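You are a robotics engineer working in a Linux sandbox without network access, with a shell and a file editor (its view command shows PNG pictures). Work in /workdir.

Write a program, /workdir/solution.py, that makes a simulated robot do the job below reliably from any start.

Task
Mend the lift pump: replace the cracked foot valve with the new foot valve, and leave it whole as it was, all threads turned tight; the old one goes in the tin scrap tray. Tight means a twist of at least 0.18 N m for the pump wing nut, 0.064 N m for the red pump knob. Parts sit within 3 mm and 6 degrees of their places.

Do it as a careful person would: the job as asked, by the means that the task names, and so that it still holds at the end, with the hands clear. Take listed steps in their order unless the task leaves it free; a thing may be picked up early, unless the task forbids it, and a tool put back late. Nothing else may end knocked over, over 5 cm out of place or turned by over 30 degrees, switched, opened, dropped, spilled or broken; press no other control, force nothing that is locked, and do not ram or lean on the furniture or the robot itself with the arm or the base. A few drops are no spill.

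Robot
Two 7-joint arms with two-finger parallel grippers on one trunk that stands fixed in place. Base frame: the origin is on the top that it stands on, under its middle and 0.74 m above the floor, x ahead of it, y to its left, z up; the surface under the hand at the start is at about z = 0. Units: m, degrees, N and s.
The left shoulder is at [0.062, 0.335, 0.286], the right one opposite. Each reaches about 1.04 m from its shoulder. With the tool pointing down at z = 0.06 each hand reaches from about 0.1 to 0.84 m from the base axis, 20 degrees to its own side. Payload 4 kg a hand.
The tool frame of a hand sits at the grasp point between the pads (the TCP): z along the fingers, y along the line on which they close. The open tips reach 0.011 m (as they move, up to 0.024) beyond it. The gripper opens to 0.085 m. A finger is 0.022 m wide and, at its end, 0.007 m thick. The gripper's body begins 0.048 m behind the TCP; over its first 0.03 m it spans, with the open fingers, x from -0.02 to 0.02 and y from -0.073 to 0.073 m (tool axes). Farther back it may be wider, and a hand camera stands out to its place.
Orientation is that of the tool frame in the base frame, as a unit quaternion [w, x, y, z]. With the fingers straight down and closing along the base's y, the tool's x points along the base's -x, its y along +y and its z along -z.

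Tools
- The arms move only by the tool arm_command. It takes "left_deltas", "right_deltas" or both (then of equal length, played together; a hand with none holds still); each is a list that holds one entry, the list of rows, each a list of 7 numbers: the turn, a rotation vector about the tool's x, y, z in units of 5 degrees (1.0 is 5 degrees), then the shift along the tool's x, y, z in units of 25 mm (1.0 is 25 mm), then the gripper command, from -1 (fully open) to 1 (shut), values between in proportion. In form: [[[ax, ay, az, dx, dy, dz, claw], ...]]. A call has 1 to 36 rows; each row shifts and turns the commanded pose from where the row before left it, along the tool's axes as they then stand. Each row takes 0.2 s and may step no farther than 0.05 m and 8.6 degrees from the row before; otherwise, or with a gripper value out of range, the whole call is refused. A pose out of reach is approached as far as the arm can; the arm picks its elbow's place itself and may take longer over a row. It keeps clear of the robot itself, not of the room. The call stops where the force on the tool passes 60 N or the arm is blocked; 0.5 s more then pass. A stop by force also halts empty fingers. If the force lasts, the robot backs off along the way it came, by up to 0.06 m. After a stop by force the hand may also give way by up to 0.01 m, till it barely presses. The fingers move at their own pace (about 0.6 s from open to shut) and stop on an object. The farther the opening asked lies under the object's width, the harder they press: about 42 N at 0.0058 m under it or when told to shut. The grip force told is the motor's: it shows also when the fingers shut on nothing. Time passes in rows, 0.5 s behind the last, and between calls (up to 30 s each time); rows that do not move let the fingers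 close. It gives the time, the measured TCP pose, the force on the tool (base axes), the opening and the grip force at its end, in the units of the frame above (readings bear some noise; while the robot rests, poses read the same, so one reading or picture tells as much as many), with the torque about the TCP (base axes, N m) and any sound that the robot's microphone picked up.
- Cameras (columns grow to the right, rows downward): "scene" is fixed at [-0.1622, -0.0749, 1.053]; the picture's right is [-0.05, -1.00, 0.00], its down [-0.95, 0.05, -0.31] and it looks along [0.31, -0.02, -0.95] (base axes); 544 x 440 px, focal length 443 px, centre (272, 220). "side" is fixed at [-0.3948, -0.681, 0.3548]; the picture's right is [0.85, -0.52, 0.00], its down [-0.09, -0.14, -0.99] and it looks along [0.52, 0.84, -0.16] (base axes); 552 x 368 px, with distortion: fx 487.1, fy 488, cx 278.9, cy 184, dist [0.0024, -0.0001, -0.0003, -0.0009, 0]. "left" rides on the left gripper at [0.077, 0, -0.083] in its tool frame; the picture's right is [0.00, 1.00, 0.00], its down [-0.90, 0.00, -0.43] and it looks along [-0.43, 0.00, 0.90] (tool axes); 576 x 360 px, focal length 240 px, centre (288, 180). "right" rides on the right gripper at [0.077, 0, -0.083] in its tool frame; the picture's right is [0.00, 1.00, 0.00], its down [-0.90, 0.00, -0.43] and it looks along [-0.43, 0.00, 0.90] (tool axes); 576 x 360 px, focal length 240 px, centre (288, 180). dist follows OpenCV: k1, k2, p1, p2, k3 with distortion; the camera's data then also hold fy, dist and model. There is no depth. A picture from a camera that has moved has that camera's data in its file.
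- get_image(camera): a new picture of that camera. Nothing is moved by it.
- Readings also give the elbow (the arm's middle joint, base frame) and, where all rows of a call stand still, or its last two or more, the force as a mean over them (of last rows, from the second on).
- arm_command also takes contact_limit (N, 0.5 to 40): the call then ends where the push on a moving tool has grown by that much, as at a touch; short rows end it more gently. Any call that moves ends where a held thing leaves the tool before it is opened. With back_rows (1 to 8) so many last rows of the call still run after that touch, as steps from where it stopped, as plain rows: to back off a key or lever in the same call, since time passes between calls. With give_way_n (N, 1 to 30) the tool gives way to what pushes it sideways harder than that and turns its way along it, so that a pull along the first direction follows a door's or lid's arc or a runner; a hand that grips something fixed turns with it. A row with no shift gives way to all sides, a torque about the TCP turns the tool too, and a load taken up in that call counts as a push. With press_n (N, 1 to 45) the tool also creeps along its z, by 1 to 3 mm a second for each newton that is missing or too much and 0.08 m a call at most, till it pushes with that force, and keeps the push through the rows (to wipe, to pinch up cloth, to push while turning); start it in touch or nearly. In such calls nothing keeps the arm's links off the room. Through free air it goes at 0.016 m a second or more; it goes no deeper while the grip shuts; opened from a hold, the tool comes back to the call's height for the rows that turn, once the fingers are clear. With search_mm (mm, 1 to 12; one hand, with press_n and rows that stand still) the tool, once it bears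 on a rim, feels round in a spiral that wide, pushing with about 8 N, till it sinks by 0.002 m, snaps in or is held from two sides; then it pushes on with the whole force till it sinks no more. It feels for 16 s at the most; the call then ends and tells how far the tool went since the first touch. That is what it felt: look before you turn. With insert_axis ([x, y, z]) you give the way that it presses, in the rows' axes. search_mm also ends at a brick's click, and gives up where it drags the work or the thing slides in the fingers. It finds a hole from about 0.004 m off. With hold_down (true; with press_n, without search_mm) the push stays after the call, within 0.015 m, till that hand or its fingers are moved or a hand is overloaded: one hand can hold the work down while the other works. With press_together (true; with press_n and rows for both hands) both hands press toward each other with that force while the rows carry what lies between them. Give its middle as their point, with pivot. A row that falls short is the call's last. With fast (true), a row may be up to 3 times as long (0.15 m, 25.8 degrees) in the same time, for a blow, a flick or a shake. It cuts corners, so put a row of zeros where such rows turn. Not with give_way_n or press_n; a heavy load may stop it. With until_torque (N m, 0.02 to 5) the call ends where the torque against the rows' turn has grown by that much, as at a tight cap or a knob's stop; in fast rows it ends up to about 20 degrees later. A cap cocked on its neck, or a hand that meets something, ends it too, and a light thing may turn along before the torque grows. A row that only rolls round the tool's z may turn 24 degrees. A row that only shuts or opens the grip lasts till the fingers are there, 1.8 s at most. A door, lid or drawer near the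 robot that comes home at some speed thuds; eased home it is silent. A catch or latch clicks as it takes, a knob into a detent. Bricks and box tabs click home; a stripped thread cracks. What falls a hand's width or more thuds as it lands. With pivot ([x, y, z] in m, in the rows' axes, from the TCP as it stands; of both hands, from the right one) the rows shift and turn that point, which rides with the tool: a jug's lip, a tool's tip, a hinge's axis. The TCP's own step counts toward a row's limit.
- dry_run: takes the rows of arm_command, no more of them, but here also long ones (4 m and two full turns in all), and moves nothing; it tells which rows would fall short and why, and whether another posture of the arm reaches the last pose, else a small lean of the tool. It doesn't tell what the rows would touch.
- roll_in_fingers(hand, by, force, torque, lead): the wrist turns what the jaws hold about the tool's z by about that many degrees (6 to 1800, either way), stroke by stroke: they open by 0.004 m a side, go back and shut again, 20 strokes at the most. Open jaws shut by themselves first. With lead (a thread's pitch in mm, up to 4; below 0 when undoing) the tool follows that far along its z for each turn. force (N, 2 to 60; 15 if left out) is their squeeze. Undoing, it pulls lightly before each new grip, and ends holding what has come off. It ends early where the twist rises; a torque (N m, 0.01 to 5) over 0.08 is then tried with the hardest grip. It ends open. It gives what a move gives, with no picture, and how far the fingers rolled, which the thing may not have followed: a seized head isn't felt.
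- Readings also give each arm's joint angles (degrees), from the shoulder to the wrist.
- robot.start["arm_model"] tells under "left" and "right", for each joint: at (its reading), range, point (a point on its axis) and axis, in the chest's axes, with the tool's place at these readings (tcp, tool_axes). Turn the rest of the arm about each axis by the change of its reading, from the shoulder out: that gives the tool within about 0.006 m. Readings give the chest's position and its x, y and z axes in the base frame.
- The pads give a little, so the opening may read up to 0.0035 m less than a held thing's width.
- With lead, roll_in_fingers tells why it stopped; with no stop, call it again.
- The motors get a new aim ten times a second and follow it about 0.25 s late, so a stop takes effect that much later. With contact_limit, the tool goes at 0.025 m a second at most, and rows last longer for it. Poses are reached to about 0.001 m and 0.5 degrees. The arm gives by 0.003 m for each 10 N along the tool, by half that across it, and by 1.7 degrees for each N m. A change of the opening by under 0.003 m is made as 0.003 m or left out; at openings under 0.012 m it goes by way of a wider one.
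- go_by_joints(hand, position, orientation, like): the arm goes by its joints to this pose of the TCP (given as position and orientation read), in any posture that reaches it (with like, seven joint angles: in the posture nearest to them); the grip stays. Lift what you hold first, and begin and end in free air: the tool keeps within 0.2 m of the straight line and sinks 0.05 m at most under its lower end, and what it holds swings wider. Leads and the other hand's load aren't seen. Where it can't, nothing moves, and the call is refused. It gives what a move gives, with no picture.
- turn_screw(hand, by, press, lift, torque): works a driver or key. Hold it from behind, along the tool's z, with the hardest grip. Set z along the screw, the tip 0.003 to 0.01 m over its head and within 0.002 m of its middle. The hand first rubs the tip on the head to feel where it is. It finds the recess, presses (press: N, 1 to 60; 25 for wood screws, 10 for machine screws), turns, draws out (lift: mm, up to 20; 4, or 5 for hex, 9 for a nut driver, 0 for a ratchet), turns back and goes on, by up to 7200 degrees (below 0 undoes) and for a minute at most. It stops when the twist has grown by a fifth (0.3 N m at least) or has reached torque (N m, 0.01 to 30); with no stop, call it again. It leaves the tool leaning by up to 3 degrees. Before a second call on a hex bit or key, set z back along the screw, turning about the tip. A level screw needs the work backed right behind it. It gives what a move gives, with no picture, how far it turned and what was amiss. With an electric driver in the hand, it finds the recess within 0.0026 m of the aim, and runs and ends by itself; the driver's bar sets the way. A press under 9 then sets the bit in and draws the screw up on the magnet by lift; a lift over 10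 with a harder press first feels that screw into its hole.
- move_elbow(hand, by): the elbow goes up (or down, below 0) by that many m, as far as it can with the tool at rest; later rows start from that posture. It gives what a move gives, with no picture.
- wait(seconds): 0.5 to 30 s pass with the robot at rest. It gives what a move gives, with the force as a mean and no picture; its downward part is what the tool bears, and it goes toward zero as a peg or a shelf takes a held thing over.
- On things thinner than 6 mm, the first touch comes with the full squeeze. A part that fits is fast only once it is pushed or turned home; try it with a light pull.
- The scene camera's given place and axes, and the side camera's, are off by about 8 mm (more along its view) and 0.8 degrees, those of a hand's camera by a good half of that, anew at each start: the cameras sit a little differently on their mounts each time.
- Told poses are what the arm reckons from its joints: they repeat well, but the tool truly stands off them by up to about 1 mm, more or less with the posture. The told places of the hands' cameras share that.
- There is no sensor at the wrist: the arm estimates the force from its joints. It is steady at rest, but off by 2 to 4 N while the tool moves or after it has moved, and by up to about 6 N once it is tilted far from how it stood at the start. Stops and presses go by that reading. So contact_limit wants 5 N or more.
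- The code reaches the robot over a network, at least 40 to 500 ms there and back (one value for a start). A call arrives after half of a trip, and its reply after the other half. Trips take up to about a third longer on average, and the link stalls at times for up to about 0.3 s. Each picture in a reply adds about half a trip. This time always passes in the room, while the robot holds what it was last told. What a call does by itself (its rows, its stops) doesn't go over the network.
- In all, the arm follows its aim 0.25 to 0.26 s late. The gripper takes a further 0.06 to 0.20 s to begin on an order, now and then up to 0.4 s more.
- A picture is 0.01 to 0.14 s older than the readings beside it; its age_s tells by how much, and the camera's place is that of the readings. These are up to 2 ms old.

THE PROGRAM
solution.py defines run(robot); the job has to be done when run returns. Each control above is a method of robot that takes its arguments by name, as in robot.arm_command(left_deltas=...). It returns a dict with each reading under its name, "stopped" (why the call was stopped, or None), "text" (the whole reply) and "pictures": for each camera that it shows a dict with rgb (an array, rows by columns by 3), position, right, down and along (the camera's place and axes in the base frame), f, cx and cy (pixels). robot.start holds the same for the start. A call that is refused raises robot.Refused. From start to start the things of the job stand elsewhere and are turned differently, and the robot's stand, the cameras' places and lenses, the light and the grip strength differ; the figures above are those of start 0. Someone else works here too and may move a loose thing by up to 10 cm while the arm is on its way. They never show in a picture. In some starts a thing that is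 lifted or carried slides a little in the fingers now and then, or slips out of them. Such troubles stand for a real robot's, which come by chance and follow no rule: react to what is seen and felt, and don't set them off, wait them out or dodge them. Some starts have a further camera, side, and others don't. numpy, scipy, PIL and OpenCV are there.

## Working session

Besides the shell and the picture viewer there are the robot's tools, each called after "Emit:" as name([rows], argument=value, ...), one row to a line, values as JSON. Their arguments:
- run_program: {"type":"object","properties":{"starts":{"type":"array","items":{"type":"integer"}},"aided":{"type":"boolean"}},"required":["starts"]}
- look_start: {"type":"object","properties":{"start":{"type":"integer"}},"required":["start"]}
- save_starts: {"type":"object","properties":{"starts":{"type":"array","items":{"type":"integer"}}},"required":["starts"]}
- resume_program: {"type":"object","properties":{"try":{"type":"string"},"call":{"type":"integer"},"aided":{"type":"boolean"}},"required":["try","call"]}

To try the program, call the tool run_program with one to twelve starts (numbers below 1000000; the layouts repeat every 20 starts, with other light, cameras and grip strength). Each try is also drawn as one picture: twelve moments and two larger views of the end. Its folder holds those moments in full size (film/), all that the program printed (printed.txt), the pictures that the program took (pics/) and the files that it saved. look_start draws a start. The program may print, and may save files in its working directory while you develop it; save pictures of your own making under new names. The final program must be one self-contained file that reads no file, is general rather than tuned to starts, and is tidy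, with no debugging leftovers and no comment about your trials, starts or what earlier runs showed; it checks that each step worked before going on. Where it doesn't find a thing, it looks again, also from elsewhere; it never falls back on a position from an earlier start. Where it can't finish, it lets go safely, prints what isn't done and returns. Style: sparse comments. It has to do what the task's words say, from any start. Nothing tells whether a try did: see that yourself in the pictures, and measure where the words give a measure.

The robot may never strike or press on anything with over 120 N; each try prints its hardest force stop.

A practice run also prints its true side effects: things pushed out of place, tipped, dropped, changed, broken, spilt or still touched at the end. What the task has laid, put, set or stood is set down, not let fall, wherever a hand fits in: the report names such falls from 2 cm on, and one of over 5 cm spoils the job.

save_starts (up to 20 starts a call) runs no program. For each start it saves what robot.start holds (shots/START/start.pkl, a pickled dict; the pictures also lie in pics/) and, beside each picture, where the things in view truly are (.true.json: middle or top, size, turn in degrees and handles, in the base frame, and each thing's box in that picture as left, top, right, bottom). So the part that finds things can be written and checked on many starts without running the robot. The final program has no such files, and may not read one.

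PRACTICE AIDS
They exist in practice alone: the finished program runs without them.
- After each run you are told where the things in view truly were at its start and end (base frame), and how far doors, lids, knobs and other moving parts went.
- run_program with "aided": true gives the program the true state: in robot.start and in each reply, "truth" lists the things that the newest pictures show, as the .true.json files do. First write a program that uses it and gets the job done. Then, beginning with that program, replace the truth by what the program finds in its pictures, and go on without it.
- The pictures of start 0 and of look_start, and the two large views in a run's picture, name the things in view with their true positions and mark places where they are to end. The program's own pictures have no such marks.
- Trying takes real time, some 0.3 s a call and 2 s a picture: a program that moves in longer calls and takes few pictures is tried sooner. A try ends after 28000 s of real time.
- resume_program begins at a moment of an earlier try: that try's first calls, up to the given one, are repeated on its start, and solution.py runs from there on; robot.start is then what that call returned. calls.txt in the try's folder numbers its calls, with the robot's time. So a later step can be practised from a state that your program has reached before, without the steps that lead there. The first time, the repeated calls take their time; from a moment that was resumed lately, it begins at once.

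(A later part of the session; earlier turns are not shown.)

```bash
cd /workdir; cat src/d_room.py
```

```text
FAN = np.array([heading(a) for a in range(0, 360, 15)])
BODY = [turned((0.05, 0), (0.05, 0.07)), box(0.18, 0.06, 0, 0.12, x=-0.02), box(0.14, 0.04, 0, 1.0, x=-0.07),
        *[turned((0.065, 0), (0.065, 0.75), x=0.06, y=y) for y in (0.33, -0.33)]]


def hand_balls(width):
    balls = [(0, 0, -0.11, 0.04), (0, 0, -0.17, 0.048), (0, 0, -0.24, 0.048), (0, 0, -0.31, 0.055), (0.05, 0, -0.1, 0.022), (0.085, 0, -0.09, 0.025)]
    for s in (1, -1):
        balls += [(0, s * (width / 2 + 0.004), 0.013, 0.011), (0, s * (width / 2 + 0.008), -0.008, 0.013),
                  (0, s * (width / 3 + 0.026), -0.035, 0.02), (0, s * 0.05, -0.065, 0.022), (0.07, s * 0.025, -0.18, 0.03)]
    return np.array(balls)


class Blocks:
    """Shapes as upright prisms, each given by its top and by how far it extends in the fan's directions."""

    def __init__(self, shapes):
        self.extent = np.array([(points @ FAN.T).max(0) for points in shapes])
        self.top = np.array([points[:, 2].max() for points in shapes])

    def beside(self, points):
        return ((points @ FAN.T)[:, None] - self.extent).max(2)

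    def gaps(self, p, R, widths, load=None):
        """Level and upright gaps between each piece of the hand or its load and each block, and the lowest point."""
        balls = np.vstack([hand_balls(width) for width in widths])
        centres, carried = p + balls[:, :3] @ R.T, load.bulk_in(p, R) if load else []
        near = np.vstack([centres @ FAN.T - balls[:, 3:]] + [(points @ FAN.T).min(0) for points in carried])
        bottoms = np.append(centres[:, 2] - balls[:, 3], [points[:, 2].min() for points in carried])
        return (near[:, None] - self.extent).max(2), bottoms[:, None] - self.top, bottoms.min()

    def clearance(self, p, R, width):
        level, above, _ = self.gaps(p, R, [width])
        return np.maximum(level, above).min()

    def rise(self, p, R, widths, load=None):
        """How far the tool has to rise from this pose to pass safely over what is under it."""
        level, above, lowest = self.gaps(p, R, widths, load)
        return max(0, 0.02 - above[(level < 0.015) & (self.top < 0.5)].min(initial=1), 0.03 - lowest)


class Room:
    def __init__(self, stand, things):
        self.stand, self.things = stand, [stand, *things]

    def known(self, without=()):
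        return [thing for thing in self.things if thing.seen and thing not in without]

    def blocks(self, without=()):
        return Blocks(BODY + [points for thing in self.known(without) if not thing.held for points in thing.bulk()])

    def holds(self, points, margin=0.0):
        """Whether the points lie on the work table, which is narrowest on the side of the spout."""
        if not self.stand.seen:
            return np.hypot(points[..., 0], points[..., 1]) < 0.9
        q = (points - self.stand.p) @ self.stand.R
        off_body = Blocks(BODY).beside(points.reshape(-1, 3)).min(1).reshape(q.shape[:-1]) > 0
        return (q[..., 1] > margin - 0.35) & (np.abs(q[..., :2]).max(-1) < 0.58 - margin) & off_body

    def surface(self, spot):
        """The height of the table, plate or tray floor at this place."""
        blocks = self.blocks([thing for thing in self.things if isinstance(thing, Part)])
        return blocks.top[(blocks.beside(spot[None])[0] < -0.005) & (blocks.top <= SEAT_Z)].max(initial=0)

    def floors(self, spot_at):
        """The heights that a thing may rest on, given where it would be at each height."""
        blocks = self.blocks()
        tops = [top for k, top in enumerate(blocks.top) if k >= len(BODY) and blocks.beside(spot_at(top)[None])[0, k] < 0]
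        return [z for z in (0.0, *sorted(tops)[-2:]) if z > self.surface(spot_at(z)) - 0.001]

    def route(self, arm, goal, goal_R, width):
        """Stops round the shoulder from the arm's aim to the goal, no higher than what is on the way demands."""
        ends = []
        for p, R in ((arm.aim, arm.aim_R), (goal, goal_R)):
            az = bearing(p - arm.shoulder)
            ends.append(np.array([apart(p, arm.shoulder), az, az + arm.sign * (arm.roll(p, R) - 180), p[2], *yaw_lean(R @ DOWN)[1]]))
        a, b = ends
        swept = np.hypot(b[0] - a[0], np.radians(b[1] - a[1]) * max(a[0], b[0]))
        n = max(1, int(np.ceil(max(swept / 0.035, np.hypot(b[2] - a[2], np.linalg.norm(b[4:] - a[4:])) / 7.8))))
        blocks, widths, poses, need = self.blocks(), [arm.gap] if arm.load else np.linspace(arm.gap, width, 3), [], []
        for t in np.linspace(0, 1, n + 1):
            r, az, yaw, z, *lean = a + (b - a) * t
            R = turn(lean) @ upright(yaw)
            p = at(arm.shoulder + r * heading(az), z)
            poses.append((p, R))
            need.append(z + blocks.rise(arm.within_reach(p, R), R, widths, arm.load))
        heights = np.minimum(np.maximum.accumulate(need), np.maximum.accumulate(need[::-1])[::-1])
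        padded = np.pad(heights, 1, mode='edge')
        heights = np.maximum(heights, np.maximum(padded[:-2], padded[2:]) - 0.015)
        stops = [(arm.within_reach(at(p, z), R), R, width) for (p, R), z in zip(poses, heights)]
        if heights[0] > a[3] + 0.01:
            stops.insert(0, stops[0])
        if heights[-1] > b[3] + 0.002:
            stops += [stops[-1], (arm.within_reach(goal, goal_R), goal_R, width)]
        return stops

    def free_spot(self, part, arms):
        """The place nearest the pump where the part can stand with room for these arms' hands around it."""
        grid = np.dstack([*np.mgrid[-0.42:0.421:0.015, -0.42:0.421:0.015], np.zeros((57, 57))]).reshape(-1, 3) + self.stand.p
        grid, blocks = grid[self.holds(grid, 0.13)], self.blocks([part])
        room = np.select([np.arange(len(blocks.top)) < len(BODY), blocks.top > 0.06], [0.14, 0.08], 0.06) + 0.04 * part.tall
        cost = np.linalg.norm(grid - self.stand.p, axis=1) + 10 * np.maximum(room - blocks.beside(grid), 0).max(1) + 10 * np.maximum(0.05 - grid[:, 0], 0)
        for arm in arms:
            cost += 20 * np.maximum(np.abs(np.hypot(*(grid - arm.shoulder)[:, :2].T) - 0.455) - 0.155, 0)
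        return grid[np.argmin(cost)]

    def far_spot(self, arm, lean):
        """A place and a tool pose, pointing away from the shoulder, for setting a part down with the hand almost level."""
        blocks, ranked = self.blocks(), []
        for az in range(-20, 91, 5):
            R = upright(180 + arm.sign * az, lean)
            for r in np.arange(0.3, 0.6, 0.02) + WRIST * np.sin(np.radians(lean)):
                spot = at(arm.shoulder + r * heading(arm.sign * az), 0)
                tool = spot + UP * arm.load.waist
                if self.holds(spot, 0.1) and arm.reaches(tool, R) and arm.reaches(tool + 0.2 * UP, R):
                    free = min(blocks.clearance(tool, R, arm.load.opening), blocks.beside(spot[None]).min() - (0.09 if arm.load.tall else 0.05))
                    ranked.append((r - 10 * min(free, 0.03), len(ranked), free, spot, R))
        if not ranked or min(ranked)[2] < 0:
            raise Failed('there is no room to stand the %s up' % arm.load.name)
        return min(ranked)[3:]
```

```bash
cd /workdir; sed -n 1,330p src/e_job.py
```

```text
CLEAR, SURE, LIKELY, FAINT = 0.7, 0.5, 0.28, 0.17
LOOKOUT = 0.32
# The shut fingertips go round a nut at this radius, so many degrees behind the wing that they push.
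ORBIT, BEHIND = 0.0235, 38
# N on a wing, 11 to 19 mm from the stud, and on its very tip if the finger slides off: 0.28 N m or more.
PUSH, TIP_PUSH = 26, 20


class Handler:
    """Finds, picks up, carries and sets down the loose parts."""

    def __init__(self, robot, stand, things):
        self.robot, self.stand, self.room = robot, stand, Room(stand, things)
        self.arms = [Arm(robot, 'right'), Arm(robot, 'left')]
        self.eyes, self.worker, self.active = Eyes(robot, self.room, self.arms), None, None

    def travel(self, arm, p, R, width=None):
        width = arm.width if width is None else width
        why = arm.follow(self.room.route(arm, p, R, width), rehearse=True)
        if why == SHORT:
            high = 0.36 + (arm.load.tips if arm.load else 0)
            arm.go(arm.within_reach(at(arm.aim, high), arm.aim_R))
            arm.swing(arm.within_reach(at(p, high), R), R)
            why = arm.follow(self.room.route(arm, p, R, width), rehearse=True)
        if why:
            raise Retry('the way was blocked: ' + why)
        arm.settle()

    def approach(self, arm, p, R, width):
        if apart(self.use(arm).aim, p) > 0.04 or np.linalg.norm(turn_of(arm.aim_R.T @ R)) > 60:
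            self.travel(arm, p, R, width)
        else:
            arm.go(p, R, width)

    def withdraw(self, arm):
        if not arm.folded:
            self.travel(arm, *arm.ready)

    def use(self, arm):
        """Clears the table of the other arm, and has this one's camera calibrated."""
        other = self.arms[arm is self.arms[0]]
        if not other.folded:
            self.withdraw(other)
            other.fold()
        if arm.folded:
            arm.unfold()
        self.active = arm
        if self.stand.seen and not arm.calibrated:
            arm.calibrated = True
            self.eyes.fit(self.stand, self.circle(arm, self.stand), LEVEL / 5, calibrate=True)
        return arm

    def views_from(self, arm, places, rolls):
        """Views from these places, or from as far above them as is safe; those that the arm can't get to are left out."""
        for p, roll in zip(places, rolls):
            self.use(arm)
            R, blocks = upright(bearing(p - arm.shoulder) + 180 + roll), self.room.blocks()
            p = arm.within_reach(p, R)
            p = p + UP * blocks.rise(p, R, [OPEN])
            if blocks.clearance(p, R, OPEN) > 0.01 and not arm.follow(self.room.route(arm, p, R, OPEN), rehearse=True):
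                arm.settle()
                yield self.eyes.look(arm)

    @staticmethod
    def rolls(arm, roll):
        return (roll, 0, -roll) if arm.sign * arm.joints[6] > 0 else (-roll, 0, roll)

    def circle(self, arm, pump):
        """Three views of the pump from different sides, places and heights."""
        top = max([(pump.points[:, 2]).max()] + [points[:, 2].max() for thing in self.room.known() for points in thing.bulk() if apart(thing.p, pump.p) < 0.1])
        places = [at(pump.p + pump.R[:, 0] * along, top + above) for along, above in ((0.05, 0.09), (0, 0.05), (-0.05, 0.09))]
        views = list(self.views_from(arm, places, self.rolls(arm, 100)))
        if len(views) < 3:
            views += self.views_from(arm, places[::-1], self.rolls(arm, 60))
        if len(views) < 2:
            raise Retry('the hand does not get over the pump')
        return views

    def nearest_arm(self, p):
        return min(self.arms, key=lambda arm: max(abs(apart(p, arm.shoulder) - 0.46), 0.17) + 0.01 * (arm is not self.active))

    def lookouts(self, near):
        """Views to search in: from above that place, from the scene camera, and from places all round."""
        centre = self.stand.p if self.stand.seen else np.array([0.3, 0, 0])
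        ring = sorted([centre + 0.25 * heading(a) for a in range(0, 360, 60)], key=lambda p: apart(p, near))
        for place in [near] + [p for p in ring if p[0] > 0.05 and self.room.holds(p, 0.1)]:
            arm = self.nearest_arm(place)
            yield from self.views_from(arm, [at(place, LOOKOUT)] * 3, self.rolls(arm, 120) if place is near else (90, -90))
            if place is near:
                self.withdraw(self.active)
                yield self.eyes.look()

    def hunt(self, part):
        """Looks for a part that is not where it was, and makes out how it stands or lies."""
        part.seen, decoys = False, []
        for view in self.lookouts(part.p):
            score, guess = self.eyes.search(part, [view], lambda spot: all(apart(spot, p) > 0.025 for p in decoys))
            score, guess = max((score, guess), self.eyes.best([part.at_home(self.stand)], [view]), key=lambda found: found[0])
            if score > LIKELY:
                if self.study(part, guess):
                    return
                decoys.append(guess.p + guess.R @ centre_of(guess.shapes[0][0]))
        raise Failed('the %s is nowhere to be seen' % part.name)

    def study(self, part, guess):
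        middle, size = guess.p + guess.R @ centre_of(guess.points), np.linalg.norm(np.ptp(guess.points, axis=0))
        arm = self.nearest_arm(middle)
        views = list(self.views_from(arm, [middle + UP * (0.07 + 0.6 * size)] * 3, self.rolls(arm, 110)))
        if len(views) < 2:
            views += self.views_from(arm, [middle + (0.07, 0, 0.1 + 0.6 * size)] * 3, self.rolls(arm, 70))
        if len(views) < 2:
            return False
        near = [self.eyes.search(part, views[k:] + views[:k], lambda spot: apart(spot, middle) < 0.04 + size / 2 + middle[2])[1] for k in (0, 1)]
        score, found = self.eyes.best([self.eyes.fit(g, views) for g in (guess, *near) if g], views)
        askew_score, askew = self.eyes.best([self.eyes.fit(found, views, FREE)], views)
        if askew_score > score + 0.06 * found.stands and askew.lowest > self.room.surface(middle) - 0.004:
            score, found = askew_score, askew
        if score > (LIKELY if apart(found.p, part.p) < 0.004 else SURE):
            part.pose, part.shapes, part.seen = found.pose, found.shapes, True
        return part.seen

    def examine(self, arm, part):
        """Checks from close above that the part is about where it is thought to be, and corrects its pose."""
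        views = [self.eyes.look(arm)]
        guesses = [part.posed(part.p, spun(yaw) @ part.R) for yaw in ((0, 30, 60, 90, -30, -60) if isinstance(part, Nut) and part.stands else (0,))]
        moves = LEVEL * (1, 1, 1, 1, 1, not (isinstance(part, Valve) and part.stands))
        score, found = self.eyes.best([self.eyes.fit(guess, views, moves) for guess in guesses[:1]], views)
        if score < CLEAR and len(guesses) > 1:
            score, found = self.eyes.best([self.eyes.fit(guess, views, moves) for guess in guesses], views)
        part.seen = score > (LIKELY if apart(found.p, part.p) < 0.004 else CLEAR)
        if part.seen:
            part.pose = found.pose
        return part.seen

    def confirm(self, arm, part):
        if not (part.seen and self.examine(arm, part)):
            self.hunt(part)

    def best(self, arms, poses, width, without=(), liked=None):
        """The most comfortable of these tool poses, with the arm for it."""
        blocks, ranked = self.room.blocks(without), []
        for arm in arms:
            for p, R, cost in poses:
                if arm.reaches(p, R) and arm.reaches(p + UP * 0.05, R):
                    free, roll = blocks.clearance(p, R, width), arm.roll(p, R)
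                    if free > -0.005:
                        cost += (tilt(R @ DOWN) / 4 + 100 * max(0.035 - free, 0) + 3000 * max(0.003 - free, 0) + max(abs(roll) - 90, 0) / 20
                                 + abs(roll - arm.joints[6]) / 300 + 5 * (arm is not (liked or self.worker)))
                        ranked.append((cost, len(ranked), arm, p, R))
        if not ranked:
            raise Failed('no hand gets there')
        return min(ranked)[2:]

    def take(self, part, liked=None):
        """Finds the part, grips it and lifts it clear; returns the arm that holds it."""
        for _ in range(5):
            before, unmoved = part.p, False
            if not part.seen:
                self.hunt(part)
                unmoved = np.linalg.norm(part.p - before) < 0.008
            around = [thing for thing in self.room.things if thing is part or apart(thing.p, part.p) < 0.01 and isinstance(thing, Part)]
            arm, p, R = self.best(self.arms, part.grasps(), part.opening, around, liked)
            self.travel(self.use(arm), p + UP * part.hover, R, part.opening)
            before, before_R = part.pose
            part.seen = self.examine(arm, part) or unmoved
            spin = part.R @ before_R.T
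            if part.seen and apart(part.p, before) < 0.006 and np.linalg.norm(turn_of(spin)) < 8:
                self.grip(arm, part, part.p + spin @ (p - before), spin @ R)
                if not self.pull(arm, 0.008):
                    self.release(arm, part.lowest)
                    part.stuck(self.stand)
                    raise Retry('the %s is stuck' % part.name)
                self.lift(arm)
                if part.tall and not part.stood:
                    self.check_grip(arm)
                return arm
        raise Retry('the %s is never where it seemed' % part.name)

    def grip(self, arm, part, p, R):
        self.approach(arm, p + UP * part.hover, R, part.opening)
        touched = arm.go(p, contact_limit=8) and arm.p[2] > p[2] + 0.003
        if not touched:
            arm.go(width=0)
        least, most = (part.width - 0.004, part.width) if part.stands else (0.008, np.ptp(part.points @ part.R.T @ R[:, 1]))
        if touched or not least < arm.gap < most + 0.004:
            part.seen = False
            raise Retry('the fingers missed the ' + part.name)
        part.held, part.stood, arm.load = (R.T @ (part.p - at(p, arm.p[2])), R.T @ part.R), part.stands, part

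    def pull(self, arm, by):
        """Whether the held part comes up under a light pull."""
        z = arm.p[2]
        arm.go(at(arm.aim, z + by))
        if arm.p[2] > z + by / 2:
            return True
        arm.go(at(arm.aim, z))
        return False

    def lift(self, arm):
        if isinstance(arm.load, Plunger) and arm.load.stands:
            arm.load.slide(Plunger.HANGING)
        why = arm.go(arm.aim + UP * max(self.room.blocks().rise(arm.aim, arm.aim_R, [arm.gap], arm.load), 0.025), step=0.02)
        if why:
            raise Retry('the %s did not come up: %s' % (arm.load.name, why))
        arm.settle()

    def check_grip(self, arm):
        """Corrects how the part sits in the fingers. Its depth along the line of sight can't be told, and is kept."""
        part, view = arm.load, self.eyes.look(arm)
        pads = arm.p + arm.R[:, 2] * (TIP - 0.007)
        across = np.cross(arm.R[:, 1], pads - view.frame()[0])
        moves = np.array([[*across * 0.002 / np.linalg.norm(across), 0, 0, 0], [0, 0, 0, *arm.R[:, 1] * part.play[0]], [0, 0, 0, *part.R[:, 2] * part.play[1]]])
        score, found = self.eyes.best([self.eyes.fit(part, [view], moves, pads)], [view])
        if score < CLEAR and part.tall:
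            swung = self.eyes.best([part.swung(pads, arm.R[:, 1] * by) for by in range(-96, 97, 8)], [view])[1]
            score, found = self.eyes.best([found, self.eyes.fit(swung, [view], moves, pads)], [view])
        if score > SURE:
            part.pose, part.shapes, part.held = found.pose, found.shapes, (arm.R.T @ (found.p - arm.p), arm.R.T @ found.R)
        return view

    def carry(self, arm, poses, above, without=()):
        """Carries the held part to above the handiest of these poses (each with a cost), and returns that pose."""
        part = arm.load
        _, p, R = self.best([arm], [(*part.tool_for(p, R), cost) for p, R, cost in poses], part.opening, without)
        self.travel(arm, p + UP * above, R)
        return part.pose_in(p, R)

    def lower(self, arm, p, R, start, limit=6):
        """Brings the held part down to this pose until it touches; returns how far it stays above it."""
        tool, tool_R = arm.load.tool_for(p, R)
        arm.go(tool + UP * start, tool_R, step=0.02)
        arm.go(tool - UP * 0.005, contact_limit=limit)
        return arm.p[2] - tool[2]

    def release(self, arm, floor):
        """Lets go of a part that bears on that height, and rises clear of it."""
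        part, arm.load = arm.load, None
        part.pose, part.held, part.seen = (at(part.p, floor), spun(part.yaw)), None, part.stood and tilt(part.R) < 15
        arm.go(width=max(part.opening, min(arm.gap + 0.018, OPEN)))
        arm.go(arm.aim + UP * part.hover)
        arm.settle()

    def resting(self, part, spot, R):
        return spot - UP * (part.points @ R[2]).min(), R

    def park(self, arm, taker=None):
        """Stands the held part on a free piece of the table, where the other arm can take it over if need be."""
        part = arm.load
        by_foot = part.tall and tilt(part.R) < 140 and np.linalg.norm(arm.p - part.p) < 0.04
        lean = 0 if by_foot else np.clip(part.lean_needed(arm.R), -35, STEEPEST)
        if lean > 35:
            return self.stand_up(arm, lean)
        taker = taker or self.worker
        spot = self.room.free_spot(part, [arm, taker])
        easy = [yaw for yaw in range(0, 360, 15) if abs(taker.roll(spot, upright(yaw))) < 125]
        ways = [part.posed(*self.resting(part, spot, upright(yaw, lean) @ part.held[1])) for yaw in range(0, 360, 15)]
        p, R = self.carry(arm, [(*way.pose, 0 if any(map(way.handy, easy)) else 5) for way in ways], 0.03)
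        self.check_grip(arm)
        self.lower(arm, p, R, 0.028)
        self.release(arm, 0)
        self.confirm(arm, part)

    def stand_up(self, arm, lean):
        """Sets down a part that was gripped lying, with the hand turned out almost level."""
        part = arm.load
        spot, tool_R = self.room.far_spot(arm, lean)
        p, R = self.resting(part, spot, tool_R @ part.held[1])
        tool, tool_R = part.tool_for(p, R)
        start = at(tool - WRIST * tool_R[:, 2], 0.3 + part.waist / 2), upright(yaw_lean(tool_R @ DOWN)[0])
        self.travel(arm, *start)
        arm.swing(tool + UP * 0.18, tool_R)
        try:
            if isinstance(part, Plunger):
                part.slide(Plunger.HANGING)
            arm.go(tool + UP * 0.04)
            self.check_grip(arm)
            self.lower(arm, p, R, 0.025)
            self.release(arm, 0)
        finally:
            arm.go(tool + UP * 0.18, tool_R)
            arm.swing(*start)
        self.hunt(part)

    def fetch(self, part):
        """Has the working arm hold the part straight, by way of the table if it can't at once."""
        for _ in range(6):
            arm = self.take(part)
            if arm is self.worker and part.stood and part.handy(arm.yaw) and tilt(arm.aim_R @ DOWN) < 5.5:
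                return arm
            self.park(arm)
        raise Failed('the %s cannot be gripped straight' % part.name)

    def recover(self):
        """After a mishap: sets down what is held, or lets go, and lets things come to rest."""
        arm = self.active
        if arm and arm.load:
            self.lift(arm)
            self.park(arm)
        elif arm:
            arm.go(width=min(arm.gap + 0.012, OPEN))
            arm.go(arm.aim + UP * self.room.blocks().rise(arm.aim, arm.aim_R, [arm.gap]))
            arm.note(self.robot.wait(seconds=1.5))


class Job(Handler):
    def __init__(self, robot):
        self.tray, self.leaflet, self.plunger, self.barrel = Tray(), Leaflet(), Plunger(), Barrel()
        self.nuts = [Nut('first wing nut', STUD), Nut('second wing nut', -STUD)]
        self.old, self.new = Valve('cracked valve', BLACK), Valve('new valve', BRASS)
        super().__init__(robot, Stand(), [self.tray, self.leaflet, self.plunger, self.barrel, *self.nuts, self.old, self.new])

    def home(self, part):
        return part.at_home(self.stand).p

    def first_sight(self, views, search, least):
        for view in views:
            score, found = search(view)
            if score > least:
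                return found
        return None

    def survey(self):
        for arm in self.arms:
            self.withdraw(arm)
        self.stand.pose, self.stand.seen = (np.zeros(3), np.eye(3)), False
        fitted = [self.plunger, self.barrel, *self.nuts]
        pump = Thing('pump', [shape for part in fitted for shape in part.at_home(self.stand).placed()] + self.stand.shapes)
        scene = self.eyes.look()
```

```bash
cd /workdir; sed -n 330,620p src/e_job.py
```

```text
        scene = self.eyes.look()
        rough = (self.first_sight([scene], lambda view: self.eyes.search(pump, [view]), SURE)
                 or self.first_sight(self.lookouts(np.array([0.3, 0, 0])), lambda view: self.eyes.search(pump, [view]), SURE))
        if not rough:
            raise Failed('the pump is nowhere to be seen')
        self.worker = min(self.arms, key=lambda arm: abs(apart(rough.p, arm.shoulder) - 0.45) - 0.03 * arm.sign)
        views = self.circle(self.use(self.worker), rough)
        pump = self.eyes.fit(rough, views, 3 * LEVEL, calibrate=True)
        pump = self.eyes.best([pump, pump.posed(pump.p, pump.R @ spun(180))], views)[1]
        score, pump = self.eyes.best([self.eyes.fit(pump, views, calibrate=True, stages=(120, 260))], views)
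        if score < 0.65:
            raise Retry('the pump is not clearly seen')
        self.eyes.fit(pump, [scene], 0 * LEVEL, calibrate=True)
        self.stand.pose, self.stand.seen, self.worker.calibrated = pump.pose, True, True
        for part in (*fitted, self.old):
            home = part.at_home(self.stand)
            part.pose, part.shapes, part.seen = home.pose, home.shapes, True
        for part in (self.barrel, self.plunger):
            part.grips = {yaw: cost + 6 * (abs(self.worker.roll(pump.p, upright(pump.yaw + yaw))) > 145) for yaw, cost in type(part).grips.items()}
        for nut in self.nuts:
            nut.R = self.eyes.best([nut.posed(nut.p, nut.R @ spun(yaw)) for yaw in range(-90, 90, 10)], views)[1].R
        for thing in (self.leaflet, self.new):
            standing = thing.posed(*thing.pose)
            standing.rests = [(0, 0)]
            found = self.first_sight([scene, *views], lambda view: self.eyes.search(standing, [view]), LIKELY)
            thing.pose, thing.seen = (found or self.stand).pose, bool(found)
        if not self.new.seen:
            self.hunt(self.new)
        self.find_tray([scene, *views])

    def find_tray(self, views=()):
        near, self.tray.seen = self.tray.p if self.tray.seen else self.stand.p, False
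        for view in chain(views, self.lookouts(near)):
            score, rough = self.eyes.tray(view, self.stand.p, 0.45)
            if score > FAINT:
                inward = heading(bearing(self.stand.p - rough[0]))
                places = [at(rough[0] + inward * by, 0.18) for by in (0, 0, 0.05, 0.05, 0.05, 0.1)]
                close = islice(self.views_from(self.active, places, (0, 70, -70, 110, 0, -110)), 2)
                pose = self.first_sight(close, lambda view: self.eyes.tray(view, rough[0], 0.04), LIKELY)
                if pose:
                    self.tray.pose, self.tray.seen = pose, True
                    return
        raise Failed('the scrap tray is nowhere to be seen')

    def facing(self, nut):
        """The handier of the two tool headings along the line of the studs."""
        return min((self.stand.yaw, self.stand.yaw + 180), key=lambda yaw: abs(self.worker.roll(self.home(nut), upright(yaw))))

    def look_at(self, nut):
        """Makes sure that the nut is on its stud, and sees how its wings stand."""
        arm = self.worker
        arm.go(nut.p + UP * (nut.tips + TIP + 0.03), upright(self.facing(nut) - 45), nut.opening)
        arm.settle()
        self.confirm(arm, nut)
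        if apart(nut.p, self.home(nut)) > 0.004 or nut.p[2] < COVER_Z - 0.01:
            nut.undone = None
            raise Retry('the %s is not on its stud' % nut.name)
        nut.pose = at((nut.p + self.home(nut)) / 2, COVER_Z + PITCH * nut.undone / 360), spun(nut.yaw)

    def finger(self, nut, sense):
        """Sets the shut fingertips down between the wings. Returns their stop for each further turn of the nut."""
        arm, stud, wings, undone = self.worker, self.home(nut), nut.yaw + 180, nut.undone
        R = turn(12 * heading(bearing(stud - self.stand.p) + 90)) @ upright(self.facing(nut))

        def stop(by):
            tips = stud + ORBIT * heading(wings + by - BEHIND * sense) + UP * (0.009 + PITCH * np.clip(undone + by, 0, THREAD) / 360)
            return tips - TIP * R[:, 2], R, 0.0

        p = stop((BEHIND - 90) * sense)[0]
        self.approach(arm, at(p, 0.215), R, 0.0)
        arm.go(p + UP * 0.016)
        if arm.go(p, contact_limit=8) and arm.p[2] > p[2] + 0.003:
            arm.go(at(p, 0.21))
            self.look_at(nut)
            raise Retry('the fingers landed on a wing')
        return stop

    def turned_by(self, nut, by):
        nut.undone = np.clip(nut.undone + by, 0, THREAD)
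        nut.pose = self.home(nut) + UP * PITCH * nut.undone / 360, spun(nut.yaw + by)

    def unscrew(self, nut):
        """Spins the nut almost off with the fingertips; the last part turn is made with its hub in the grip."""
        arm, yaw = self.use(self.worker), self.facing(nut)
        for _ in range(14):
            by = max(THREAD - 20 - nut.undone, 200)
            by -= (nut.yaw + by - yaw + 45) % 180
            stop = self.finger(nut, 1)
            run = np.linspace(BEHIND - 90, by, int(by / 22) + 4)[1:]
            arm.follow([stop(a) for a in run])
            self.turned_by(nut, max(run[arm.rows_done - 1], 0))
            arm.go(arm.aim + UP * 0.025)
            self.look_at(nut)
            wings = wrap(nut.yaw - yaw, 180)
            if -62 < wings < 0:
                self.grip(arm, nut, nut.p + UP * (nut.tips + TIP), upright(yaw + wings))
                arm.go(R=upright(yaw + 42))
                if self.pull(arm, 0.004):
                    nut.undone = None
                    self.lift(arm)
                    return arm
                self.release(arm, nut.p[2])
        raise Failed('the %s does not come off' % nut.name)

    def take_off(self, part):
        self.park(self.unscrew(part) if getattr(part, 'undone', None) is not None else self.take(part))

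    def scrap(self):
        old, tray = self.old, self.tray
        tools = [upright(yaw, lean) for yaw in range(0, 360, 15) for lean in (0, 10, -10, 20, -20)]
        if not old.seen:
            self.hunt(old)
        if not tray.seen or tray.holds(old):
            self.find_tray()
        if tray.holds(old):
            return
        carrier = self.best(self.arms, [(at(tray.p, 0.012) - TIP * R[:, 2], R, 0) for R in tools], old.opening, [tray])[0]
        arm = self.take(old, carrier)
        if arm is not carrier:
            self.park(arm, carrier)
            arm = self.take(old, carrier)
        for _ in range(3):
            p, R = self.carry(arm, [(*self.resting(old, at(tray.p, TRAY_FLOOR), R @ old.held[1]), 0) for R in tools], 0.1, [tray])
            score, pose = self.eyes.tray(self.check_grip(arm), tray.p, 0.13)
            if score < LIKELY:
                break
            tray.pose = pose
            if apart(tray.p, p) < 0.02:
                if self.lower(arm, at(tray.p, p[2]), R, 0.04) > 0.009:
                    break
                return self.release(arm, TRAY_FLOOR)
        tray.seen = False
        raise Retry('the cracked valve is not in the tray')

    def insert(self, arm, p, R, start, slack=0.0015):
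        """Lowers the held part into its place, and feels for that if it catches on a rim."""
        if self.lower(arm, p, R, start) < slack:
            return True
        for search in [{}] * arm.load.tall + [{'search_mm': 4}]:
            felt = arm.follow([(arm.aim, arm.aim_R, arm.width)] * 3, press_n=8, **search) or ''
            if 'it sank' in felt or arm.load.p[2] < p[2] + slack:
                return True
        return False

    def seat(self, part):
        """Puts the new valve or the barrel on the pump's plate."""
        arm, home = self.fetch(part), self.home(part)
        if part is self.new:
            turns, above = [spun(self.stand.yaw + yaw - arm.yaw + part.yaw) for yaw in range(45, 360, 90)], 0.014
        else:
            turns, above = [self.stand.R], 0.032
        p, R = self.carry(arm, [(home, R, 0) for R in turns], above + 0.012, [self.new])
        self.check_grip(arm)
        if not self.insert(arm, p, R, above) or part.p[2] > SEAT_Z + 0.007:
            raise Retry('the %s does not go home' % part.name)
        self.release(arm, SEAT_Z)
        self.confirm(arm, part)
        if np.linalg.norm(part.p - home) > 0.003 or not part.stands or (part is self.barrel and abs(wrap(part.yaw - self.stand.yaw)) > 3.5):
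            raise Retry('the %s is not in its place' % part.name)

    def cover_is_down(self, arm):
        p, views = at(self.stand.p, self.plunger.p[2]), [self.eyes.look(arm)]
        states = [self.plunger.posed(p, self.stand.R).slide(COVER_Z + high - p[2], slant) for high, slant in ((0, 0), (0.018, 0), (0.009, 9), (0.009, -9))]
        score, found = self.eyes.best(states, views)
        return score > SURE and found is states[0]

    def press_cover(self, nut):
        """Presses on the cover on both sides of this nut's stud, where it may be cocked; returns whether it lies home there."""
        arm, p = self.use(self.worker), self.home(nut) + UP * TIP
        self.travel(arm, p + UP * 0.03, upright(self.facing(nut)), 0.02)
        for limit in (10, 20, 35):
            arm.go(p - UP * 0.006, contact_limit=limit)
            down = arm.p[2] < p[2] + 0.002
            if down:
                break
        arm.go(p + UP * 0.03)
        return down

    def close(self):
        """Leads the piston into the barrel and the cover over the studs."""
        plunger, home = self.plunger, self.home(self.plunger)
        arm = self.fetch(plunger)
        _, R = self.carry(arm, [(home, self.stand.R, 0), (home, self.stand.R @ spun(180), 30)], 0.088, [self.barrel, self.new])
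        self.check_grip(arm)
        for nudge in (0, 0, 1.2, -1.2, 2.4, -2.4):
            if not self.insert(arm, at(home, 0.085), R @ spun(nudge), max(plunger.p[2] - 0.095, 0.03), 0.003) or plunger.p[2] > 0.115:
                break
            if plunger.p[2] > 0.088:
                self.lower(arm, at(home, 0.085), R @ spun(nudge), plunger.p[2] - 0.085, 10)
            if self.cover_is_down(arm):
                if self.lower(arm, home, plunger.R, 0.014, 10) > 0.008:
                    break
                plunger.slide(Plunger.FITTED)
                self.release(arm, PISTON_Z)
                self.confirm(arm, plunger)
                square = apart(plunger.p, home) < 0.003 and abs(wrap(plunger.yaw - self.stand.yaw, 180)) < 3
                if square and all(self.press_cover(nut) for nut in self.nuts):
                    return
                break
            arm.go(arm.aim + UP * (0.116 - plunger.p[2]), step=0.02)
            self.check_grip(arm)
        raise Retry('the cover does not go home')

    def start_thread(self, nut):
        arm, yaw, p = self.fetch(nut), self.facing(nut), self.home(nut) + UP * PITCH * THREAD / 360
        R = spun(yaw + 20 - arm.yaw + nut.yaw)
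        self.travel(arm, *nut.tool_for(p + UP * 0.024, R))
        for _ in range(2):
            self.check_grip(arm)
            if self.insert(arm, p, R, 0.01, 0.001):
                tool, tool_R = nut.tool_for(nut.p - UP * 0.0005, spun(-70) @ nut.R)
                arm.go(arm.aim + tool - arm.p, tool_R)
                if not self.pull(arm, 0.004):
                    nut.undone = THREAD - 70
                    self.release(arm, p[2])
                    return self.look_at(nut)
            arm.go(arm.aim + UP * 0.02)
            arm.go(R=nut.tool_for(p, R)[1])
        raise Retry('the %s does not take the thread' % nut.name)

    def fasten(self, nut):
        """Spins the nut down with the fingertips, then pushes on its wing until that bears hard."""
        if nut.undone is None:
            self.start_thread(nut)
        arm, seat = self.use(self.worker), -nut.undone
        stop = self.finger(nut, -1)
        by, push, hardest, give = 90 - BEHIND, 0, 0, 0
        for _ in range(45):
            run = np.arange(by, seat + 100, -22.5)[1:]
            if len(run) and push < 6:
                arm.follow([stop(a) for a in run], contact_limit=14)
                by = run[arm.rows_done - 1]
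            else:
                by -= 20 if push < 6 else 12 if push < 19 else 7
                p, R, width = stop(by)
                arm.follow([(p - give, R, width)] * 2)
            # What the arm gives is made up for square to the wing, so that the finger does not slide along it.
            by += wrap(bearing(arm.p + TIP * arm.R[:, 2] - self.home(nut)) - (nut.yaw + 180 + by + BEHIND))
            normal = heading(nut.yaw + by - 90)
            push, give = normal @ arm.force, normal * max(normal @ (arm.p - arm.aim), 0)
            self.felt(nut, by - seat, push, by)
            hardest = max(hardest, push)
            if not (hardest - 10 < push < PUSH and by > seat - 400):
                break
        arm.follow([stop(by + 20), stop(by + 45), (stop(by + 45)[0] + UP * 0.04, arm.aim_R, 0.0)])
        arm.settle()
        self.turned_by(nut, by)
        if hardest < TIP_PUSH or by > seat + 200:
            self.look_at(nut)
            self.take_off(nut)
            raise Retry('the %s did not come tight on the cover' % nut.name)

    def felt(self, *a):
        pass

    def attempt(self, step, *args):
        for tried in range(8):
            try:
                if tried:
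                    self.recover()
                return step(*args)
            except (Retry, self.robot.Refused) as why:
                print('Trying again:', why)
        raise Failed('it went wrong too often')

    def give_up(self):
        for step, *args in [(self.recover,)] * 2 + [(self.withdraw, arm) for arm in self.arms]:
            try:
                step(*args)
            except (Failed, self.robot.Refused) as why:
                print('While letting go:', why)

    def run(self):
        steps = [('find the pump, the new valve and the tray', self.survey),
                 *[('take off the ' + part.name, self.take_off, part) for part in (*self.nuts, self.plunger, self.barrel)],
                 ('put the cracked valve in the tray', self.scrap),
                 *[('put in the ' + part.name, self.seat, part) for part in (self.new, self.barrel)],
                 ('put on the plunger and cover', self.close),
                 *[('tighten the ' + nut.name, self.fasten, nut) for nut in self.nuts],
                 ('take the hand away', lambda: self.withdraw(self.active))]
        for k, (_, *step) in enumerate(steps):
            try:
                self.attempt(*step)
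            except Failed as why:
                print('Stopped, as %s. Not done: %s.' % (why, '; '.join(name for name, *_ in steps[k:])))
                return self.give_up()
        print('The pump is mended.')


def run(robot):
    Job(robot).run()
```

```bash
cd /workdir; cat src/b_parts.py
```

```text
# Sizes of the pump; its frame has x along the studs and the spout towards -y.
STUD, STUD_TOP, SEAT_Z, COVER_Z, PISTON_Z = 0.056, 0.150, 0.030, 0.142, 0.052
PITCH, THREAD = 0.001, 6 * 360
TRAY_FLOOR = 0.004
GREEN, RED, BRASS, BLACK, PLAIN = range(5)


def box(length, width, low, high, x=0.0, y=0.0):
    return np.array([(x + a * length / 2, y + b * width / 2, z) for a in (-1, 1) for b in (-1, 1) for z in (low, high)])


def turned(*rings, x=0.0, y=0.0):
    return np.array([radius * heading(a) + (x, y, z) for radius, z in rings for a in range(0, 360, 18)])


def tube(radius, *ends):
    ring = turned((radius, 0))[::2]
    return np.vstack([ring[:, order] + end for end in ends for order in ([0, 1, 2], [0, 2, 1], [2, 0, 1])])


def centre_of(points):
    return (points.min(0) + points.max(0)) / 2


class Thing:
    """Convex, coloured shapes in a frame whose origin is the middle of the thing's foot. The first one marks it."""
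    rests, turns, doubt, held = [(0, 0)], 12, 0.05, None

    def __init__(self, name, shapes):
        self.name, self.shapes = name, shapes
        self.p, self.R, self.seen = np.zeros(3), np.eye(3), False

    @property
    def pose(self):
        return self.p, self.R

    @pose.setter
    def pose(self, pose):
        self.p, self.R = pose

    @property
    def yaw(self):
        return yaw_lean(self.R)[0]

    @property
    def points(self):
        return np.vstack([points for points, _ in self.shapes])

    @property
    def lowest(self):
        return self.p[2] + (self.points @ self.R[2]).min()

    def placed(self, pose=None):
        p, R = pose or self.pose
        return [(p + points @ R.T, colour) for points, colour in self.shapes]

    def bulk(self):
        return [points for points, _ in self.placed()]

    def posed(self, p, R):
        twin = copy.copy(self)
        twin.pose = p, R
        return twin

    def ways(self):
        """Copies of the thing in each of the ways that it can rest."""
        return [self.posed(self.p, turn([lying, 0, 0]) @ spun(rolled)) for lying, rolled in self.rests]


class Stand(Thing):
    def __init__(self):
        studs = [(turned((radius, low), (radius, high), x=x), PLAIN) for x in (STUD, -STUD)
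                 for radius, low, high in ((0.006, SEAT_Z, 0.132), (0.003, 0.132, STUD_TOP))]
        super().__init__('pump', [(box(0.143, 0.071, 0.018, SEAT_Z), GREEN), (box(0.197, 0.118, 0, 0.015), RED), *studs])


class Tray(Thing):
    def __init__(self):
        super().__init__('scrap tray', [])

    def holds(self, part):
        return np.all(np.abs((part.p - self.p) @ self.R) < (0.04, 0.035, 0.03))

    def bulk(self):
        walls = [box(0.1, 0.003, 0, 0.024, y=y) for y in (0.044, -0.044)] + [box(0.003, 0.09, 0, 0.024, x=x) for x in (0.049, -0.049)]
        return [self.p + points @ self.R.T for points in walls + [box(0.1, 0.09, 0, TRAY_FLOOR)]]


class Leaflet(Thing):
    """The leaning sheet, known by the places of its coloured drawings."""
    turns = 24

    def __init__(self):
        drawings = [(63, 139, -136, -102, GREEN), (49, 59, -148, -90, RED), (143, 153, -148, -90, RED), (59, 143, -99, -90, RED),
                    (59, 143, -148, -140, RED), (144, 162, -41, -24, RED), (49, 153, -164, -163, PLAIN)]
        super().__init__('leaflet', [(self.patch(*edges), colour) for *edges, colour in drawings])

    @staticmethod
    def patch(left, right, low, high):
        return np.array([(u, 0.589 * v, 132.5 + 0.808 * v) for u in (left, right) for v in (low, high)]) / 1000

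    def bulk(self):
        strips = [self.patch(-210, 210, v, v + 41) for v in range(-164, 164, 41)]
        return [self.p + np.vstack([points, points * (1, 1, 0)]) @ self.R.T for points in strips]


LEANS = (0, 4, -4, 10, -10, 18, -18, 26, -26, 34, -34)
STEEPEST = 65


class Part(Thing):
    """A loose part whose place on the pump is `home`.

    Standing, it is gripped across `width` with the fingertips at the height `tips`; lying, at its `waist`, or at its foot to get it out of a corner.
    `grips` are the tool's headings on it, with a cost each. `play` tells by how many degrees it is seen to tilt and to turn in the fingers.
    """

    def __init__(self, name, shapes, home):
        super().__init__(name, shapes)
        self.home, self.stood = np.array(home, float), True

    @property
    def stands(self):
        return tilt(self.R) < 8

    @property
    def tall(self):
        return self.tips > 0.05

    @property
    def hover(self):
        """How far above its grip the fingers are clear of it."""
        return max(self.points[:, 2].max() - self.tips + 0.025, 0.05)

    def handy(self, yaw):
        """Whether a tool with this heading has one of the grips in which the part can be fitted."""
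        return not self.grips[min(self.grips, key=lambda grip: abs(wrap(yaw - self.yaw - grip)))]

    def at_home(self, stand):
        return self.posed(stand.p + stand.R @ self.home, stand.R)

    def stuck(self, stand):
        self.seen = False

    def pose_in(self, p, R):
        offset, rotation = self.held
        return p + R @ offset, R @ rotation

    def bulk_in(self, p, R):
        """Its bulk in a tool at this pose. A tall part that is held aslant may swing down."""
        twin = self.posed(*self.pose_in(p, R))
        return twin.bulk() + [p + TIP * R[:, 2] + turned((0.04, 0), (0.04, -self.waist))] * (self.tall and tilt(twin.R) > 20)

    def swung(self, pivot, by):
        return self.posed(pivot + turn(by) @ (self.p - pivot), turn(by) @ self.R)

    def tool_for(self, p, R):
        """The tool pose that brings the held part to this pose."""
        offset, rotation = self.held
        return p - R @ rotation.T @ offset, R @ rotation.T

    def lean_needed(self, R):
        """The tool's lean that stands the part up if it is gripped with this orientation."""
        x, _, z = R.T @ self.R[:, 2]
        return (np.degrees(np.arctan2(x, -z)) + 150) % 360 - 150

    def grasps(self):
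        """Tool poses that grip the part as it stands or lies, each with a cost."""
        if self.stands:
            tools = [(upright(self.yaw + yaw, lean), abs(np.sin(np.radians(lean))), cost) for yaw, cost in self.grips.items() for lean in LEANS]
            return [(self.p + UP * (self.tips + 0.009 * slant) - TIP * R[:, 2], R, cost) for R, slant, cost in tools]
        axis, floor, found = self.R[:, 2], self.lowest, []
        foot = self.points[:, 2].max() - self.waist
        places = [(foot, 0)] if tilt(self.R) > 140 else [(self.waist, 0), (foot, 40)] if self.tall else [(self.waist, 0)]
        for (along, cost), yaw, lean in product(places, (0, 10, -10, 180, 170, -170), (0, 12, -12, 25, -25, 36, -36)):
            R = upright(bearing(axis) + 180 + yaw, lean)
            tips = self.p + axis * along + R[:, 2] * self.width / 4
            tips[2] = max(tips[2], floor + 0.0015 + 0.011 * abs(np.sin(np.radians(lean))))
            left = 0 if cost else max(self.lean_needed(R) - STEEPEST, -25 - self.lean_needed(R), 0)
            found.append((tips - TIP * R[:, 2], R, cost + left / 2 + max(left - 25, 0) + abs(wrap(yaw, 180)) / 2))
        return found


class Nut(Part):
    tips, waist, width, play = 0.003, 0.0145, 0.0147, (0, 8)
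    grips = {0: 0, 180: 0, 20: 5, -20: 5, 160: 5, -160: 5}
    rests = [(0, 0), (90, 0), (117, 0)]

    def __init__(self, name, x):
        outline = (7.5, 3.2), (17, 8.6), (19, 16), (17.8, 21.5), (10.3, 21.5), (7.5, 10.7)
        wing = np.array([(r, y, z) for r, z in outline for y in (-1.6, 1.6)]) / 1000
        super().__init__(name, [(turned((0.0076, 0), (0.0076, 0.011)), BRASS), (wing, BRASS), (wing * (-1, 1, 1), BRASS)], (x, 0, COVER_Z))
        self.undone = 0.0  # degrees up its thread; None when it is off

    @property
    def opening(self):
        return 0.034 if self.stands else 0.056

    def stuck(self, stand):
        self.seen = apart(self.p, self.at_home(stand).p) < 0.004
        self.undone = THREAD - 70 if self.seen else None


class Valve(Part):
    tips, waist, width, opening, play = 0.008, 0.0175, 0.018, 0.045, (0, 0)
    grips = dict.fromkeys(range(0, 360, 15), 0)
    rests = [(0, 0), (112, 0), (180, 0)]

    def __init__(self, name, colour):
        super().__init__(name, [(turned((0.0157, 0), (0.0157, 0.0045)), colour), (turned((0.009, 0.0045), (0.009, 0.022)), colour)], (0, 0, SEAT_Z))


class Barrel(Part):
    tips, waist, width, opening, play = 0.069, 0.08, 0.049, 0.075, (4, 1)
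    grips = {35: 0, 145: 0, -35: 8, -145: 8, 0: 8, 180: 8}
    rests, doubt = [(0, 0), (90, 72), (90, -72), (90, 180), (180, 0)], 0.005

    def __init__(self):
        bend = (0, -0.0485, 0.058)
        super().__init__('barrel', [(turned((0.024, 0), (0.025, 0.09)), BRASS), (tube(0.0072, (0, -0.025, 0.058), bend), BRASS),
                                    (tube(0.0072, bend, (0, -0.056, 0.043)), BRASS)], (0, 0, SEAT_Z))


class Plunger(Part):
    """The plunger with its knob, and the cover that slides on its rod."""
    tips, waist, width, opening, play = 0.132, 0.146, 0.038, 0.065, (4, 3)
    grips = {90: 0, 270: 0, 45: 4, 135: 4, 225: 4, 315: 4}
    HANGING, FITTED = 0.049, COVER_Z - PISTON_Z

    def __init__(self):
        super().__init__('plunger', [], (0, 0, PISTON_Z))
        self.slide(self.HANGING)

    def slide(self, top, slant=0):
        cover, boss = (points @ turn([0, slant, 0]).T + UP * top for points in (box(0.136, 0.052, -0.01, 0), turned((0.0125, 0), (0.0125, 0.01))))
        self.shapes = [(cover, GREEN), (boss, BRASS), (turned((0.0195, 0), (0.0195, 0.039)), PLAIN), (turned((0.005, top + 0.01), (0.005, 0.127)), PLAIN),
                       (turned((0.012, 0.127), (0.019, 0.14), (0.019, 0.151), (0.013, 0.158)), RED)]
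        return self

    def at_home(self, stand):
        return super().at_home(stand).slide(self.FITTED)

    def swung(self, pivot, by):
        twin = super().swung(pivot, by)
        return twin.slide(self.HANGING) if tilt(twin.R) < 75 else twin

    def ways(self):
        """It stands, leans on an end of the cover, or lies with the cover anywhere on the rod."""
        lying = [self.posed(self.p, turn([90, 0, 0])).slide(top) for top in np.linspace(self.HANGING, 0.117, 7)]
        return [self.posed(self.p, turn([0, lean, 0])).slide(self.HANGING) for lean in (0, 43)] + lying
```

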